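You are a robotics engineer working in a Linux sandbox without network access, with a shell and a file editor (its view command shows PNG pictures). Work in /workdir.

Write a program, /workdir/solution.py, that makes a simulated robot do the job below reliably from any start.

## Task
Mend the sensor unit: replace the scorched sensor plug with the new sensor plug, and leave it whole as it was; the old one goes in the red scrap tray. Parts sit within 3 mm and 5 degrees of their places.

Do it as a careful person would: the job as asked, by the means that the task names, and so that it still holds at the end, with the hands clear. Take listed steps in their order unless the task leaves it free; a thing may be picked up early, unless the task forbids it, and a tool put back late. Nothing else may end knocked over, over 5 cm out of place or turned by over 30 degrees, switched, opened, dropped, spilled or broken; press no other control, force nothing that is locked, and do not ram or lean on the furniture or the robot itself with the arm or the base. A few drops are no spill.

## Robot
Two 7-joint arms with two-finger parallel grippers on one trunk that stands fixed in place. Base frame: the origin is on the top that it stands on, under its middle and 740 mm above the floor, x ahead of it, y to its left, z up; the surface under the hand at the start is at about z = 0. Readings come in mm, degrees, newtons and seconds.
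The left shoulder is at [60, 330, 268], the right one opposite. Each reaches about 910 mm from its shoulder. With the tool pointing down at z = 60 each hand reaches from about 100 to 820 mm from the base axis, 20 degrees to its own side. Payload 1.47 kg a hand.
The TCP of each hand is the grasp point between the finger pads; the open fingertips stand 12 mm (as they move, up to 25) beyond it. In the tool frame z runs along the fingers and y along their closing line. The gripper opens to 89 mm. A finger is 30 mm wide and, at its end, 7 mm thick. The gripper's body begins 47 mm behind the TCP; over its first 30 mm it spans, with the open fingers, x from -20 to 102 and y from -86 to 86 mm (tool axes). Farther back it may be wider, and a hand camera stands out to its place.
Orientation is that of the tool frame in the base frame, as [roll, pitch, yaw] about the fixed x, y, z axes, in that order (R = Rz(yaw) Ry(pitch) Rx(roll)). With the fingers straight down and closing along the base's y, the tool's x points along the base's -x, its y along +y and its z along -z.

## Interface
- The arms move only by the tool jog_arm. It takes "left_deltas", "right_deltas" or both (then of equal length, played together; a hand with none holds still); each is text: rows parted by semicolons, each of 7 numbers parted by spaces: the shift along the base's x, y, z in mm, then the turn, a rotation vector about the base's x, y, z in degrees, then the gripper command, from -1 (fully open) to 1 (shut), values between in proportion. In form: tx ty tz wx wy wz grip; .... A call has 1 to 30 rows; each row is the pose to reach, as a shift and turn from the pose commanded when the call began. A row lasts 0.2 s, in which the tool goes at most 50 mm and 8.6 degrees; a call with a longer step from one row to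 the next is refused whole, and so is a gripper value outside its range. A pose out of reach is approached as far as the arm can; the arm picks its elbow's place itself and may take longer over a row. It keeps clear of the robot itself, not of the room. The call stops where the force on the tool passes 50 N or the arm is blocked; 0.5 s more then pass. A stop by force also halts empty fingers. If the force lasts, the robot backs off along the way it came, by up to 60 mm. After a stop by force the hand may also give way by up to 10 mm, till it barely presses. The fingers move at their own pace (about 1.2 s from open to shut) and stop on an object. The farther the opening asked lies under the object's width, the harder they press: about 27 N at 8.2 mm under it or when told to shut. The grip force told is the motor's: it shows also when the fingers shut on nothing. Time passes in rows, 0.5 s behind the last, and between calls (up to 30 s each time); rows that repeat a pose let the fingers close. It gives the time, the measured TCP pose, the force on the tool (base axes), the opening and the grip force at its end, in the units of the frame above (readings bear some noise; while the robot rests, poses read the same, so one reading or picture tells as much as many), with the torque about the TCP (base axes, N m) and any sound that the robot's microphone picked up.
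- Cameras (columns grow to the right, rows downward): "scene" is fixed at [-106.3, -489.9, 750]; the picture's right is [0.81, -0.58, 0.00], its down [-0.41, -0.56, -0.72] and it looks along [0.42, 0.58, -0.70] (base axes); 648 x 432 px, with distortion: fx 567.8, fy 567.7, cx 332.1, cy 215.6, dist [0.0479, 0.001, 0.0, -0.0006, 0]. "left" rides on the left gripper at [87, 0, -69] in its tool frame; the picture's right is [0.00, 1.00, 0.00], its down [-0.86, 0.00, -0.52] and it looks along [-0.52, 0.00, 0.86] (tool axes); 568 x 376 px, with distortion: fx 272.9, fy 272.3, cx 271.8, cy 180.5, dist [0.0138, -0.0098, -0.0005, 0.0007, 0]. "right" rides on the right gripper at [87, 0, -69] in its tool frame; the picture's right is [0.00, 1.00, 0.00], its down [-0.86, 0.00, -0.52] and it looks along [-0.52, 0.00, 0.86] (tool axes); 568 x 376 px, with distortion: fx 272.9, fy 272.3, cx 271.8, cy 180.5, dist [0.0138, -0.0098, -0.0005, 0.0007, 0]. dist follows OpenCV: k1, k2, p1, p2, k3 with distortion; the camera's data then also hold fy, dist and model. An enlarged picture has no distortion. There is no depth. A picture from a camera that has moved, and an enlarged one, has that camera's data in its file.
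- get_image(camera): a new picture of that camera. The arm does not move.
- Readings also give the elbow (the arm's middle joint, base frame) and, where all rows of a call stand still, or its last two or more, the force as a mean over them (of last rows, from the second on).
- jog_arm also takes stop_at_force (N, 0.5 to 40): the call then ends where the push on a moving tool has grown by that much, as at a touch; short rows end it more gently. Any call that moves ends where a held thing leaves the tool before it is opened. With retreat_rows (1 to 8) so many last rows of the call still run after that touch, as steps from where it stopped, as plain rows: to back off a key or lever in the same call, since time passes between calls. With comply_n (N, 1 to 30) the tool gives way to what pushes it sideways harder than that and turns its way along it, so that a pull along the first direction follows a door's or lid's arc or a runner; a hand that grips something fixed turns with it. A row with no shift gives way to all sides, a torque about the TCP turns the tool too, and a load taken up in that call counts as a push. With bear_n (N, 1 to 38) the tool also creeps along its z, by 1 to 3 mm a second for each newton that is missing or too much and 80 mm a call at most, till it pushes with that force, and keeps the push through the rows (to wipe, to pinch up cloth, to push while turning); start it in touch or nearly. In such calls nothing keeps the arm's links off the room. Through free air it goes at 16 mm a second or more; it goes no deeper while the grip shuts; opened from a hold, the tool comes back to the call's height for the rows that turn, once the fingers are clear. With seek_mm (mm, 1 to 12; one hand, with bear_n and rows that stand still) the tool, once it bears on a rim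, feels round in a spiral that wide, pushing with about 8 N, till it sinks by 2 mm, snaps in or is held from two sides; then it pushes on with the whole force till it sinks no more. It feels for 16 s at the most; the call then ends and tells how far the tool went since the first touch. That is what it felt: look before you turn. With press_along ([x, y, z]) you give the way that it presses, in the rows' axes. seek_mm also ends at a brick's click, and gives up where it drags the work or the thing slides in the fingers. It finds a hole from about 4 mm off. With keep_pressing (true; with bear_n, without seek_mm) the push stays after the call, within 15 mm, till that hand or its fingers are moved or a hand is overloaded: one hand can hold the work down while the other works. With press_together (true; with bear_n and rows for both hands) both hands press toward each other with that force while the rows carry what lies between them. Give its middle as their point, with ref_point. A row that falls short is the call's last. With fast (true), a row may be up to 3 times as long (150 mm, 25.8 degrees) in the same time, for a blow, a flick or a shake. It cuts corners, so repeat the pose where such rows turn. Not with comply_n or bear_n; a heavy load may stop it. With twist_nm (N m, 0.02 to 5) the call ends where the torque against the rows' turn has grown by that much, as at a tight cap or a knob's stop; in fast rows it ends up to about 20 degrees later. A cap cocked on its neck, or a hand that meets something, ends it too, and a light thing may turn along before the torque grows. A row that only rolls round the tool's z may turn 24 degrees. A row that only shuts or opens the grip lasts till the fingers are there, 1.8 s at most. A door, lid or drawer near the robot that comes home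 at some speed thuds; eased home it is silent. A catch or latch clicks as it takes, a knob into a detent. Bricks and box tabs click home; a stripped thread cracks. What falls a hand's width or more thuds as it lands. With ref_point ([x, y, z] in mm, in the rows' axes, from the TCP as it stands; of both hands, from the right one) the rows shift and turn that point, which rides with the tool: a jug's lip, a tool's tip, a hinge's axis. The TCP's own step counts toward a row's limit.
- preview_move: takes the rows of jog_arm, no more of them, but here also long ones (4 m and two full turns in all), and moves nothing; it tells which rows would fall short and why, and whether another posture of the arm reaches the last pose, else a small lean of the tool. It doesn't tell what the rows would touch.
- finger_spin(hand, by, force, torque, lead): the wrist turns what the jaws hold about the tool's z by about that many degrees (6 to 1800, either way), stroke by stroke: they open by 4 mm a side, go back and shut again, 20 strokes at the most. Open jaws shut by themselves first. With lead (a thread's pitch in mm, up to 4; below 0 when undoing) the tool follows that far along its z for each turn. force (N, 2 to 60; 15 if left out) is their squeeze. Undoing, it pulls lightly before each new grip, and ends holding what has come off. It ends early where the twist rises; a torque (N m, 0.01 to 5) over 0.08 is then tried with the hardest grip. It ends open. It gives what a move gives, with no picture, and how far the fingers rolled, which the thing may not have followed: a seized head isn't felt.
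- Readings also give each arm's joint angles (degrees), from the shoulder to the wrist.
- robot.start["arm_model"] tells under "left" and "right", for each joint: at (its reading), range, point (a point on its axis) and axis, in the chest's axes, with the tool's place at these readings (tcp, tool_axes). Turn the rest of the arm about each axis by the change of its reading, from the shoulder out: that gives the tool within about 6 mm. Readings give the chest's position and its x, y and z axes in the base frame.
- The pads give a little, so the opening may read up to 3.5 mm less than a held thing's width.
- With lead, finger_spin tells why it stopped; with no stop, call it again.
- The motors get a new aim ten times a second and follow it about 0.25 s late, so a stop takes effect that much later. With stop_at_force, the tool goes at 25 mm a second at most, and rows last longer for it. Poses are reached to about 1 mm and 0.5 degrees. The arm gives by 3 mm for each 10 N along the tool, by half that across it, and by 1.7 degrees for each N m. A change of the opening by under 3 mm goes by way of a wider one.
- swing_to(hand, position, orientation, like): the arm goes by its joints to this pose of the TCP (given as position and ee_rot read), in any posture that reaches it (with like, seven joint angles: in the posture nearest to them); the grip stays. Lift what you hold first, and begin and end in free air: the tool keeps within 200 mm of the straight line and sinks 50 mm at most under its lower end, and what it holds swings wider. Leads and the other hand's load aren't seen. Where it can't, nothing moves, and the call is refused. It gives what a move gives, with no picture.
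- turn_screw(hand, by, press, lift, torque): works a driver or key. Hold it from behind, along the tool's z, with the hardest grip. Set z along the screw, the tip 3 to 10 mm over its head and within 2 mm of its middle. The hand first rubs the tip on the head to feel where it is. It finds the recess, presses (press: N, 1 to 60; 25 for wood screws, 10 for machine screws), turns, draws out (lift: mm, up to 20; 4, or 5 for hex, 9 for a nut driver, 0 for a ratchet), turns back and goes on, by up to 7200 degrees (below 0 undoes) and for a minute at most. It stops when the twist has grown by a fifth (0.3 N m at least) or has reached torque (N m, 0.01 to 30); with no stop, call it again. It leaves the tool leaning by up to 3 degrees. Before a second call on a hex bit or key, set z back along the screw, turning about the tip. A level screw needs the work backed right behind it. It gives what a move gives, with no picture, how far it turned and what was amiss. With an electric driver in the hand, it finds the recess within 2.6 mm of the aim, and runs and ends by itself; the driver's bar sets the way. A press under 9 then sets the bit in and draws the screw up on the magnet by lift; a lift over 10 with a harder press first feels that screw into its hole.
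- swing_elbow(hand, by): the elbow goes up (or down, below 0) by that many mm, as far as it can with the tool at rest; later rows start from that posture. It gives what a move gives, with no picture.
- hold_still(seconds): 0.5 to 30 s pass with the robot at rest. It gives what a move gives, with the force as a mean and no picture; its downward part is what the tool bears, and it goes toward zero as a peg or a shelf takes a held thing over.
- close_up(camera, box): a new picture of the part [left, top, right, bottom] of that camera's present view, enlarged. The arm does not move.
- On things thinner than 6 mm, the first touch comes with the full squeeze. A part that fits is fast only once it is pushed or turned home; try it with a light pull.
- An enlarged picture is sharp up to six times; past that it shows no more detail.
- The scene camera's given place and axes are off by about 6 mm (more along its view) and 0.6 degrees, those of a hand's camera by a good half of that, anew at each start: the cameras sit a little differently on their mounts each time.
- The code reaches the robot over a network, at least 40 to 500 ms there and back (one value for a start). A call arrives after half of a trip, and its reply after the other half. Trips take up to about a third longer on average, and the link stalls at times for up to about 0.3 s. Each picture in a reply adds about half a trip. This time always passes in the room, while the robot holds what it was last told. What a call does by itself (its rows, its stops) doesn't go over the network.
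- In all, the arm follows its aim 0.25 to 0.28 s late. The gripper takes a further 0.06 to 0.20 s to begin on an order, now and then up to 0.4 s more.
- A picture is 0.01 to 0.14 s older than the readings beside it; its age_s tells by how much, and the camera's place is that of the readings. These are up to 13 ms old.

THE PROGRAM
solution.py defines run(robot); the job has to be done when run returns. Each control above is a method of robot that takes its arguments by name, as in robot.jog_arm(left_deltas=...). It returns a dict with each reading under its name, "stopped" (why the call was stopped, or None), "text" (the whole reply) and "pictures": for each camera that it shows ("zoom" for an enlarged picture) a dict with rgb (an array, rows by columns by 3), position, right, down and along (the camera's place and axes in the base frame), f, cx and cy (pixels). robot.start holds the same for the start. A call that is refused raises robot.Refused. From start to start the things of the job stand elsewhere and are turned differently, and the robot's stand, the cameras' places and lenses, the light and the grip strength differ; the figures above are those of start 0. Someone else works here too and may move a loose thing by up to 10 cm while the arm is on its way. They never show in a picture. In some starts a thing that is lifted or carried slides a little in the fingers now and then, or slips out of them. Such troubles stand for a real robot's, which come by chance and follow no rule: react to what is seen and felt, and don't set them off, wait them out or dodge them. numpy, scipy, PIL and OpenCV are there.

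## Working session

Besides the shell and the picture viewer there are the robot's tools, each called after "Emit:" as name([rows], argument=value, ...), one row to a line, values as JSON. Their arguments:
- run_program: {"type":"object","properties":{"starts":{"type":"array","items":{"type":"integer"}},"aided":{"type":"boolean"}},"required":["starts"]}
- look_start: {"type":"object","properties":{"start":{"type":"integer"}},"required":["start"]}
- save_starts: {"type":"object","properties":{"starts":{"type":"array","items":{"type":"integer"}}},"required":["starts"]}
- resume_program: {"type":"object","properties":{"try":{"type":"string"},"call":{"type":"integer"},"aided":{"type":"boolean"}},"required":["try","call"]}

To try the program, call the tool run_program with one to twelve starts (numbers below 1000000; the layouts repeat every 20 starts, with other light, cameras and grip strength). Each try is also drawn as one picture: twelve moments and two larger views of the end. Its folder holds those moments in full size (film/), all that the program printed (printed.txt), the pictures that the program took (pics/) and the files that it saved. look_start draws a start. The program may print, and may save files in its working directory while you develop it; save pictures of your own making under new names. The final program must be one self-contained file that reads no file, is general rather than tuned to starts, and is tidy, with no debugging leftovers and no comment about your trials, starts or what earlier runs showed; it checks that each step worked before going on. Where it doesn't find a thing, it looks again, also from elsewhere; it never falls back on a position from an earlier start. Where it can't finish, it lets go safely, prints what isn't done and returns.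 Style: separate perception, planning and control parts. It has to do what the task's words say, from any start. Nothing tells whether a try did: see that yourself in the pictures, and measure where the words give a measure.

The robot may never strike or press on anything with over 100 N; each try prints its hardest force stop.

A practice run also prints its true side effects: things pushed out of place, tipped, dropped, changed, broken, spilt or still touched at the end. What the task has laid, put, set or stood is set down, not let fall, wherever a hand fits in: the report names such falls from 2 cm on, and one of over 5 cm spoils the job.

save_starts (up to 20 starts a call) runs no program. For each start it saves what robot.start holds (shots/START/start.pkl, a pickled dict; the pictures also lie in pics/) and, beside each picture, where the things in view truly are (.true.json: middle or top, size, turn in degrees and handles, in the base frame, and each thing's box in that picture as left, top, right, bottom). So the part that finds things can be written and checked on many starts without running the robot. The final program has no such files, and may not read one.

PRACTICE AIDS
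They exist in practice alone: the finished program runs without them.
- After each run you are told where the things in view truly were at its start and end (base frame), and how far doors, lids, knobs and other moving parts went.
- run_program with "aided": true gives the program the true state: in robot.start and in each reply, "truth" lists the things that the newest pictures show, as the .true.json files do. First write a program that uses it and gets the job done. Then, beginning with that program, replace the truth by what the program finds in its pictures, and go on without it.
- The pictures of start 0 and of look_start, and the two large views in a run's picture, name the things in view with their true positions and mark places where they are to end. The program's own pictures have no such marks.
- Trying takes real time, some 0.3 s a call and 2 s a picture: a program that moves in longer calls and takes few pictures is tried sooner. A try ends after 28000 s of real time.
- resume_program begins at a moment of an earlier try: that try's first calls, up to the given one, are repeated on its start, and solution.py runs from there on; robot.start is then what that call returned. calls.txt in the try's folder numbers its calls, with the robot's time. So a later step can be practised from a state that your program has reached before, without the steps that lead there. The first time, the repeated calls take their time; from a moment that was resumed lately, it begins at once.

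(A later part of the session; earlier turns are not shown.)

Emit:
run_program(starts=[4,5,10,12,14,15,18,19,22,28,23,27], aided=true)

```text
start 4: the program ran to its end; ended at 108 s after 65 calls; force stops 0; side effects: none; picture: runs/010_start4/film.png
truly, at the start (base frame, mm): new sensor plug middle [220.0, 33.0, 19.0], turned 156.0 degrees; unit cover middle [305.0, 60.0, 58.0], turned -90.0 degrees; red scrap tray top [315.0, -140.0, 3.0], turned -90.0 degrees; red scrap tray middle [315.0, -140.0, 15.0], turned -90.0 degrees; sensor board middle [367.0, -323.0, 17.0], turned -91.0 degrees; sensor unit leaflet middle [557.0, 183.0, 133.0], turned -83.0 degrees; sensor board middle [283.0, -323.0, 17.0], turned -88.0 degrees; board rest middle [325.0, -360.0, 6.0], turned -90.0 degrees; sensor board middle [367.0, -397.0, 17.0], turned -87.0 degrees; sensor board middle [283.0, -397.0, 17.0], turned -93.0 degrees
truly, at the end (base frame, mm): new sensor plug middle [304.0, 60.0, 59.0], turned -90.0 degrees; unit cover middle [305.0, 60.0, 58.0], turned -90.0 degrees; scorched sensor plug middle [312.0, -140.0, 23.0], turned -90.0 degrees; red scrap tray top [315.0, -140.0, 3.0], turned -90.0 degrees; red scrap tray middle [315.0, -140.0, 15.0], turned -90.0 degrees; sensor unit leaflet middle [557.0, 183.0, 133.0], turned -83.0 degrees; board carrier middle [300.0, -620.0, 31.0], turned -90.0 degrees; clamp bar middle [420.0, -620.0, 17.0], turned -90.0 degrees; bar rest middle [420.0, -620.0, 6.0], turned -90.0 degrees; sensor board middle [283.0, -323.0, 17.0], turned -88.0 degrees; sensor board middle [283.0, -397.0, 17.0], turned -93.0 degrees; sensor board middle [367.0, -323.0, 17.0], turned -91.0 degrees; sensor board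 middle [367.0, -397.0, 17.0], turned -87.0 degrees

start 5: the program ran to its end; ended at 119 s after 64 calls; force stops 0; side effects: none; picture: runs/010_start5/film.png
truly, at the start (base frame, mm): new sensor plug middle [300.0, 125.0, 19.0], turned -125.0 degrees; unit cover middle [205.0, 10.0, 58.0], turned -90.0 degrees; red scrap tray top [215.0, -190.0, 3.0], turned -90.0 degrees; sensor unit leaflet middle [493.0, 48.0, 133.0], turned -98.0 degrees; red scrap tray middle [215.0, -190.0, 15.0], turned -90.0 degrees; sensor board middle [267.0, -373.0, 17.0], turned -91.0 degrees; sensor board middle [183.0, -373.0, 17.0], turned -88.0 degrees; sensor board middle [267.0, -447.0, 17.0], turned -87.0 degrees; board rest middle [225.0, -410.0, 6.0], turned -90.0 degrees
truly, at the end (base frame, mm): new sensor plug middle [204.0, 10.0, 59.0], turned -90.0 degrees; unit cover middle [205.0, 10.0, 58.0], turned -90.0 degrees; scorched sensor plug middle [216.0, -189.0, 23.0], turned -90.0 degrees; red scrap tray top [215.0, -190.0, 3.0], turned -90.0 degrees; red scrap tray middle [215.0, -190.0, 15.0], turned -90.0 degrees; sensor unit leaflet middle [493.0, 48.0, 133.0], turned -98.0 degrees; clamp bar middle [320.0, -670.0, 17.0], turned -90.0 degrees; board carrier middle [200.0, -670.0, 31.0], turned -90.0 degrees; bar rest middle [320.0, -670.0, 6.0], turned -90.0 degrees; carrier leaflet middle [504.0, -670.0, 133.0], turned -90.0 degrees; sensor board middle [267.0, -447.0, 17.0], turned -87.0 degrees; sensor board middle [183.0, -447.0, 17.0], turned -93.0 degrees; sensor board middle [183.0, -373.0, 17.0], turned -88.0 degrees; sensor board middle [267.0, -373.0, 17.0], turned -91.0 degrees; board rest middle [225.0, -410.0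, 6.0], turned -90.0 degrees

start 10: the program ran to its end; ended at 154 s after 65 calls; force stops 0; side effects: none; picture: runs/010_start10/film.png
truly, at the start (base frame, mm): new sensor plug middle [263.0, 210.0, 19.0], turned 144.0 degrees; unit cover middle [255.0, 10.0, 58.0], turned -90.0 degrees; red scrap tray top [265.0, -190.0, 3.0], turned -90.0 degrees; sensor unit leaflet middle [515.0, -42.0, 133.0], turned -96.0 degrees; red scrap tray middle [265.0, -190.0, 15.0], turned -90.0 degrees; sensor board middle [317.0, -373.0, 17.0], turned -91.0 degrees; sensor board middle [233.0, -373.0, 17.0], turned -88.0 degrees; board rest middle [275.0, -410.0, 6.0], turned -90.0 degrees; sensor board middle [317.0, -447.0, 17.0], turned -87.0 degrees
truly, at the end (base frame, mm): new sensor plug middle [262.0, 210.0, 19.0], turned -114.0 degrees; unit cover middle [255.0, 10.0, 58.0], turned -90.0 degrees; scorched sensor plug middle [263.0, -189.0, 23.0], turned -91.0 degrees; red scrap tray top [265.0, -190.0, 3.0], turned -90.0 degrees; red scrap tray middle [265.0, -190.0, 15.0], turned -90.0 degrees; sensor unit leaflet middle [515.0, -42.0, 133.0], turned -96.0 degrees; board carrier middle [250.0, -670.0, 31.0], turned -90.0 degrees; clamp bar middle [370.0, -670.0, 17.0], turned -90.0 degrees; sensor board middle [233.0, -447.0, 17.0], turned -93.0 degrees; bar rest middle [370.0, -670.0, 6.0], turned -90.0 degrees; sensor board middle [317.0, -447.0, 17.0], turned -87.0 degrees; sensor board middle [233.0, -373.0, 17.0], turned -88.0 degrees; sensor board middle [317.0, -373.0, 17.0], turned -91.0 degrees; board rest middle [275.0, -410.0, 6.0], turned -90.0 degrees; carrier leaflet middle [554.0, -670.0, 133.0], turned -90.0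 degrees

start 12: the program ran to its end; ended at 121 s after 64 calls; force stops 0; side effects: none; picture: runs/010_start12/film.png
truly, at the start (base frame, mm): new sensor plug middle [178.0, 5.0, 19.0], turned 79.0 degrees; unit cover middle [305.0, 10.0, 58.0], turned -90.0 degrees; red scrap tray top [315.0, -190.0, 3.0], turned -90.0 degrees; sensor unit leaflet middle [519.0, 90.0, 133.0], turned -83.0 degrees; red scrap tray middle [315.0, -190.0, 15.0], turned -90.0 degrees; sensor board middle [367.0, -373.0, 17.0], turned -91.0 degrees; sensor board middle [283.0, -373.0, 17.0], turned -88.0 degrees; board rest middle [325.0, -410.0, 6.0], turned -90.0 degrees; sensor board middle [367.0, -447.0, 17.0], turned -87.0 degrees; sensor board middle [283.0, -447.0, 17.0], turned -93.0 degrees
truly, at the end (base frame, mm): new sensor plug middle [304.0, 10.0, 59.0], turned -90.0 degrees; unit cover middle [305.0, 10.0, 58.0], turned -90.0 degrees; scorched sensor plug middle [295.0, -94.0, 6.0], turned -60.0 degrees; red scrap tray top [315.0, -190.0, 3.0], turned -90.0 degrees; sensor unit leaflet middle [519.0, 90.0, 133.0], turned -83.0 degrees; red scrap tray middle [315.0, -190.0, 15.0], turned -90.0 degrees; board carrier middle [300.0, -670.0, 31.0], turned -90.0 degrees; sensor board middle [283.0, -447.0, 17.0], turned -93.0 degrees; clamp bar middle [420.0, -670.0, 17.0], turned -90.0 degrees; sensor board middle [283.0, -373.0, 17.0], turned -88.0 degrees; sensor board middle [367.0, -447.0, 17.0], turned -87.0 degrees; sensor board middle [367.0, -373.0, 17.0], turned -91.0 degrees; bar rest middle [420.0, -670.0, 6.0], turned -90.0 degrees; board rest middle [325.0, -410.0, 6.0], turned -90.0 degrees

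start 14: the program ran to its end; ended at 100 s after 64 calls; force stops 0; side effects: none; picture: runs/010_start14/film.png
truly, at the start (base frame, mm): new sensor plug middle [242.0, 161.0, 19.0], turned -52.0 degrees; unit cover middle [255.0, 10.0, 58.0], turned -90.0 degrees; red scrap tray top [265.0, -190.0, 3.0], turned -90.0 degrees; sensor unit leaflet middle [534.0, 22.0, 133.0], turned -95.0 degrees; red scrap tray middle [265.0, -190.0, 15.0], turned -90.0 degrees; sensor board middle [317.0, -373.0, 17.0], turned -91.0 degrees; sensor board middle [317.0, -447.0, 17.0], turned -87.0 degrees; board rest middle [275.0, -410.0, 6.0], turned -90.0 degrees
truly, at the end (base frame, mm): new sensor plug middle [254.0, 10.0, 59.0], turned -90.0 degrees; unit cover middle [255.0, 10.0, 58.0], turned -90.0 degrees; scorched sensor plug middle [263.0, -190.0, 23.0], turned -90.0 degrees; red scrap tray top [265.0, -190.0, 3.0], turned -90.0 degrees; red scrap tray middle [265.0, -190.0, 15.0], turned -90.0 degrees; sensor unit leaflet middle [534.0, 22.0, 133.0], turned -95.0 degrees; board carrier middle [250.0, -670.0, 31.0], turned -90.0 degrees; clamp bar middle [370.0, -670.0, 17.0], turned -90.0 degrees; sensor board middle [233.0, -447.0, 17.0], turned -93.0 degrees; sensor board middle [317.0, -447.0, 17.0], turned -87.0 degrees; bar rest middle [370.0, -670.0, 6.0], turned -90.0 degrees; sensor board middle [233.0, -373.0, 17.0], turned -88.0 degrees; sensor board middle [317.0, -373.0, 17.0], turned -91.0 degrees; board rest middle [275.0, -410.0, 6.0], turned -90.0 degrees; carrier leaflet middle [554.0, -670.0, 133.0], turned -90.0 degrees

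start 15: the program ran to its end; ended at 134 s after 66 calls; force stops 0; side effects: none; picture: runs/010_start15/film.png
truly, at the start (base frame, mm): new sensor plug middle [276.0, 188.0, 19.0], turned -142.0 degrees; unit cover middle [305.0, 10.0, 58.0], turned -90.0 degrees; red scrap tray top [315.0, -190.0, 3.0], turned -90.0 degrees; sensor unit leaflet middle [538.0, -73.0, 133.0], turned -82.0 degrees; red scrap tray middle [315.0, -190.0, 15.0], turned -90.0 degrees; sensor board middle [367.0, -373.0, 17.0], turned -91.0 degrees; board rest middle [325.0, -410.0, 6.0], turned -90.0 degrees; sensor board middle [367.0, -447.0, 17.0], turned -87.0 degrees
truly, at the end (base frame, mm): new sensor plug middle [304.0, 10.0, 59.0], turned -90.0 degrees; scorched sensor plug middle [316.0, -191.0, 23.0], turned -90.0 degrees; red scrap tray top [315.0, -190.0, 3.0], turned -90.0 degrees; sensor unit leaflet middle [538.0, -73.0, 133.0], turned -82.0 degrees; red scrap tray middle [315.0, -190.0, 15.0], turned -90.0 degrees; board carrier middle [300.0, -670.0, 31.0], turned -90.0 degrees; sensor board middle [283.0, -447.0, 17.0], turned -93.0 degrees; clamp bar middle [420.0, -670.0, 17.0], turned -90.0 degrees; sensor board middle [367.0, -447.0, 17.0], turned -87.0 degrees; sensor board middle [283.0, -373.0, 17.0], turned -88.0 degrees; bar rest middle [420.0, -670.0, 6.0], turned -90.0 degrees; sensor board middle [367.0, -373.0, 17.0], turned -91.0 degrees; board rest middle [325.0, -410.0, 6.0], turned -90.0 degrees

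start 18: the program ran to its end; ended at 122 s after 65 calls; force stops 0; side effects: none; picture: runs/010_start18/film.png
truly, at the start (base frame, mm): new sensor plug middle [409.0, -73.0, 19.0], turned 128.0 degrees; unit cover middle [305.0, -40.0, 58.0], turned -90.0 degrees; red scrap tray top [315.0, -240.0, 3.0], turned -90.0 degrees; board carrier middle [300.0, -720.0, 31.0], turned -90.0 degrees; sensor unit leaflet middle [580.0, -13.0, 133.0], turned -101.0 degrees; clamp bar middle [420.0, -720.0, 17.0], turned -90.0 degrees; sensor board middle [283.0, -497.0, 17.0], turned -93.0 degrees; bar rest middle [420.0, -720.0, 6.0], turned -90.0 degrees; sensor board middle [367.0, -497.0, 17.0], turned -87.0 degrees; board rest middle [325.0, -460.0, 6.0], turned -90.0 degrees; sensor board middle [283.0, -423.0, 17.0], turned -88.0 degrees; sensor board middle [367.0, -423.0, 17.0], turned -91.0 degrees; carrier leaflet middle [604.0, -720.0, 133.0], turned -90.0 degrees; red scrap tray middle [315.0, -240.0, 15.0], turned -90.0 degrees
truly, at the end (base frame, mm): new sensor plug middle [304.0, -40.0, 59.0], turned -90.0 degrees; unit cover middle [305.0, -40.0, 58.0], turned -90.0 degrees; scorched sensor plug middle [315.0, -240.0, 23.0], turned -90.0 degrees; red scrap tray top [315.0, -240.0, 3.0], turned -90.0 degrees; red scrap tray middle [315.0, -240.0, 15.0], turned -90.0 degrees; sensor unit leaflet middle [580.0, -13.0, 133.0], turned -101.0 degrees; sensor board middle [283.0, -497.0, 17.0], turned -93.0 degrees; board carrier middle [300.0, -720.0, 31.0], turned -90.0 degrees; sensor board middle [367.0, -497.0, 17.0], turned -87.0 degrees; sensor board middle [283.0, -423.0, 17.0], turned -88.0 degrees; board rest middle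 [325.0, -460.0, 6.0], turned -90.0 degrees; clamp bar middle [420.0, -720.0, 17.0], turned -90.0 degrees; sensor board middle [367.0, -423.0, 17.0], turned -91.0 degrees; bar rest middle [420.0, -720.0, 6.0], turned -90.0 degrees

start 19: the program crashed; ended at 20 s after 12 calls; force stops 0; side effects: unit cover is still touched; picture: runs/010_start19/film.png
truly, at the start (base frame, mm): new sensor plug middle [293.0, 200.0, 19.0], turned 152.0 degrees; unit cover middle [305.0, -40.0, 58.0], turned -90.0 degrees; red scrap tray top [315.0, -240.0, 3.0], turned -90.0 degrees; red scrap tray middle [315.0, -240.0, 15.0], turned -90.0 degrees; sensor unit leaflet middle [569.0, -103.0, 133.0], turned -88.0 degrees; sensor board middle [367.0, -423.0, 17.0], turned -91.0 degrees; sensor board middle [283.0, -423.0, 17.0], turned -88.0 degrees; board rest middle [325.0, -460.0, 6.0], turned -90.0 degrees; sensor board middle [367.0, -497.0, 17.0], turned -87.0 degrees
truly, at the end (base frame, mm): new sensor plug middle [293.0, 200.0, 19.0], turned 152.0 degrees; unit cover middle [306.0, -40.0, 117.0], turned -90.0 degrees; red scrap tray top [315.0, -240.0, 3.0], turned -90.0 degrees; red scrap tray middle [315.0, -240.0, 15.0], turned -90.0 degrees; sensor unit leaflet middle [569.0, -103.0, 133.0], turned -88.0 degrees; sensor board middle [283.0, -497.0, 17.0], turned -93.0 degrees; board carrier middle [300.0, -720.0, 31.0], turned -90.0 degrees; sensor board middle [367.0, -497.0, 17.0], turned -87.0 degrees; sensor board middle [283.0, -423.0, 17.0], turned -88.0 degrees; board rest middle [325.0, -460.0, 6.0], turned -90.0 degrees; sensor board middle [367.0, -423.0, 17.0], turned -91.0 degrees; clamp bar middle [420.0, -720.0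, 17.0], turned -90.0 degrees; bar rest middle [420.0, -720.0, 6.0], turned -90.0 degrees
Traceback (most recent call last):
  File "solution.py", line 120, in run
    spot = next(s for s in spots if np.linalg.norm(s - plug[:2]) > 130)
StopIteration

start 22: the program ran to its end; ended at 141 s after 66 calls; force stops 0; side effects: none; picture: runs/010_start22/film.png
truly, at the start (base frame, mm): new sensor plug middle [326.0, 189.0, 19.0], turned 38.0 degrees; unit cover middle [255.0, 10.0, 58.0], turned -90.0 degrees; red scrap tray top [265.0, -190.0, 3.0], turned -90.0 degrees; red scrap tray middle [265.0, -190.0, 15.0], turned -90.0 degrees; sensor unit leaflet middle [516.0, 16.0, 133.0], turned -88.0 degrees; sensor board middle [317.0, -373.0, 17.0], turned -91.0 degrees; sensor board middle [233.0, -373.0, 17.0], turned -88.0 degrees; board rest middle [275.0, -410.0, 6.0], turned -90.0 degrees; sensor board middle [317.0, -447.0, 17.0], turned -87.0 degrees; sensor board middle [233.0, -447.0, 17.0], turned -93.0 degrees
truly, at the end (base frame, mm): new sensor plug middle [254.0, 10.0, 59.0], turned -90.0 degrees; unit cover middle [255.0, 10.0, 58.0], turned -90.0 degrees; scorched sensor plug middle [264.0, -190.0, 23.0], turned -90.0 degrees; red scrap tray top [265.0, -190.0, 3.0], turned -90.0 degrees; red scrap tray middle [265.0, -190.0, 15.0], turned -90.0 degrees; sensor unit leaflet middle [516.0, 16.0, 133.0], turned -88.0 degrees; board carrier middle [250.0, -670.0, 31.0], turned -90.0 degrees; clamp bar middle [370.0, -670.0, 17.0], turned -90.0 degrees; sensor board middle [233.0, -447.0, 17.0], turned -93.0 degrees; bar rest middle [370.0, -670.0, 6.0], turned -90.0 degrees; sensor board middle [317.0, -447.0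, 17.0], turned -87.0 degrees; sensor board middle [233.0, -373.0, 17.0], turned -88.0 degrees; board rest middle [275.0, -410.0, 6.0], turned -90.0 degrees; sensor board middle [317.0, -373.0, 17.0], turned -91.0 degrees; carrier leaflet middle [554.0, -670.0, 133.0], turned -90.0 degrees

start 28: the program ran to its end; ended at 124 s after 66 calls; force stops 0; side effects: none; picture: runs/010_start28/film.png
truly, at the start (base frame, mm): new sensor plug middle [190.0, 126.0, 19.0], turned -136.0 degrees; unit cover middle [255.0, 10.0, 58.0], turned -90.0 degrees; red scrap tray top [265.0, -190.0, 3.0], turned -90.0 degrees; sensor unit leaflet middle [544.0, -103.0, 133.0], turned -98.0 degrees; red scrap tray middle [265.0, -190.0, 15.0], turned -90.0 degrees; sensor board middle [317.0, -373.0, 17.0], turned -91.0 degrees; sensor board middle [233.0, -373.0, 17.0], turned -88.0 degrees; sensor board middle [317.0, -447.0, 17.0], turned -87.0 degrees; board rest middle [275.0, -410.0, 6.0], turned -90.0 degrees
truly, at the end (base frame, mm): new sensor plug middle [254.0, 10.0, 59.0], turned -90.0 degrees; unit cover middle [255.0, 10.0, 58.0], turned -90.0 degrees; scorched sensor plug middle [260.0, -190.0, 23.0], turned -90.0 degrees; red scrap tray top [265.0, -190.0, 3.0], turned -90.0 degrees; red scrap tray middle [265.0, -190.0, 15.0], turned -90.0 degrees; sensor unit leaflet middle [544.0, -103.0, 133.0], turned -98.0 degrees; board carrier middle [250.0, -670.0, 31.0], turned -90.0 degrees; clamp bar middle [370.0, -670.0, 17.0], turned -90.0 degrees; sensor board middle [233.0, -447.0, 17.0], turned -93.0 degrees; bar rest middle [370.0, -670.0, 6.0], turned -90.0 degrees; sensor board middle [317.0, -447.0, 17.0], turned -87.0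 degrees; sensor board middle [233.0, -373.0, 17.0], turned -88.0 degrees; board rest middle [275.0, -410.0, 6.0], turned -90.0 degrees; sensor board middle [317.0, -373.0, 17.0], turned -91.0 degrees; carrier leaflet middle [554.0, -670.0, 133.0], turned -90.0 degrees

start 23: the program crashed; ended at 20 s after 12 calls; force stops 0; side effects: unit cover is still touched; picture: runs/010_start23/film.png
truly, at the start (base frame, mm): new sensor plug middle [214.0, 171.0, 19.0], turned -73.0 degrees; unit cover middle [205.0, -40.0, 58.0], turned -90.0 degrees; red scrap tray top [215.0, -240.0, 3.0], turned -90.0 degrees; sensor unit leaflet middle [436.0, -56.0, 133.0], turned -91.0 degrees; red scrap tray middle [215.0, -240.0, 15.0], turned -90.0 degrees; sensor board middle [267.0, -423.0, 17.0], turned -91.0 degrees; sensor board middle [267.0, -497.0, 17.0], turned -87.0 degrees; board rest middle [225.0, -460.0, 6.0], turned -90.0 degrees
truly, at the end (base frame, mm): new sensor plug middle [214.0, 171.0, 19.0], turned -73.0 degrees; unit cover middle [206.0, -39.0, 118.0], turned -90.0 degrees; scorched sensor plug middle [204.0, -40.0, 59.0], turned -90.0 degrees; red scrap tray top [215.0, -240.0, 3.0], turned -90.0 degrees; sensor unit leaflet middle [436.0, -56.0, 133.0], turned -91.0 degrees; red scrap tray middle [215.0, -240.0, 15.0], turned -90.0 degrees; sensor board middle [267.0, -497.0, 17.0], turned -87.0 degrees; sensor board middle [183.0, -497.0, 17.0], turned -93.0 degrees; board carrier middle [200.0, -720.0, 31.0], turned -90.0 degrees; clamp bar middle [320.0, -720.0, 17.0], turned -90.0 degrees; bar rest middle [320.0, -720.0, 6.0], turned -90.0 degrees; board rest middle [225.0, -460.0, 6.0], turned -90.0 degrees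; carrier leaflet middle [504.0, -720.0, 133.0], turned -90.0 degrees; sensor board middle [183.0, -423.0, 17.0], turned -88.0 degrees; sensor board middle [267.0, -423.0, 17.0], turned -91.0 degrees
Traceback (most recent call last):
  File "solution.py", line 120, in run
    spot = next(s for s in spots if np.linalg.norm(s - plug[:2]) > 130)
StopIteration

start 27: the program ran to its end; ended at 122 s after 67 calls; force stops 0; side effects: none; picture: runs/010_start27/film.png
truly, at the start (base frame, mm): new sensor plug middle [251.0, 166.0, 19.0], turned -115.0 degrees; unit cover middle [205.0, 10.0, 58.0], turned -90.0 degrees; red scrap tray top [215.0, -190.0, 3.0], turned -90.0 degrees; sensor unit leaflet middle [437.0, 144.0, 133.0], turned -76.0 degrees; red scrap tray middle [215.0, -190.0, 15.0], turned -90.0 degrees; sensor board middle [267.0, -373.0, 17.0], turned -91.0 degrees; sensor board middle [267.0, -447.0, 17.0], turned -87.0 degrees; sensor board middle [183.0, -373.0, 17.0], turned -88.0 degrees; board rest middle [225.0, -410.0, 6.0], turned -90.0 degrees; sensor board middle [183.0, -447.0, 17.0], turned -93.0 degrees
truly, at the end (base frame, mm): new sensor plug middle [204.0, 10.0, 59.0], turned -90.0 degrees; unit cover middle [205.0, 10.0, 58.0], turned -90.0 degrees; scorched sensor plug middle [213.0, -196.0, 23.0], turned -90.0 degrees; red scrap tray top [215.0, -190.0, 3.0], turned -90.0 degrees; red scrap tray middle [215.0, -190.0, 15.0], turned -90.0 degrees; sensor unit leaflet middle [437.0, 144.0, 133.0], turned -76.0 degrees; board carrier middle [200.0, -670.0, 31.0], turned -90.0 degrees; clamp bar middle [320.0, -670.0, 17.0], turned -90.0 degrees; bar rest middle [320.0, -670.0, 6.0], turned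 -90.0 degrees; carrier leaflet middle [504.0, -670.0, 133.0], turned -90.0 degrees; sensor board middle [267.0, -447.0, 17.0], turned -87.0 degrees; sensor board middle [183.0, -447.0, 17.0], turned -93.0 degrees; sensor board middle [183.0, -373.0, 17.0], turned -88.0 degrees; board rest middle [225.0, -410.0, 6.0], turned -90.0 degrees; sensor board middle [267.0, -373.0, 17.0], turned -91.0 degrees
```

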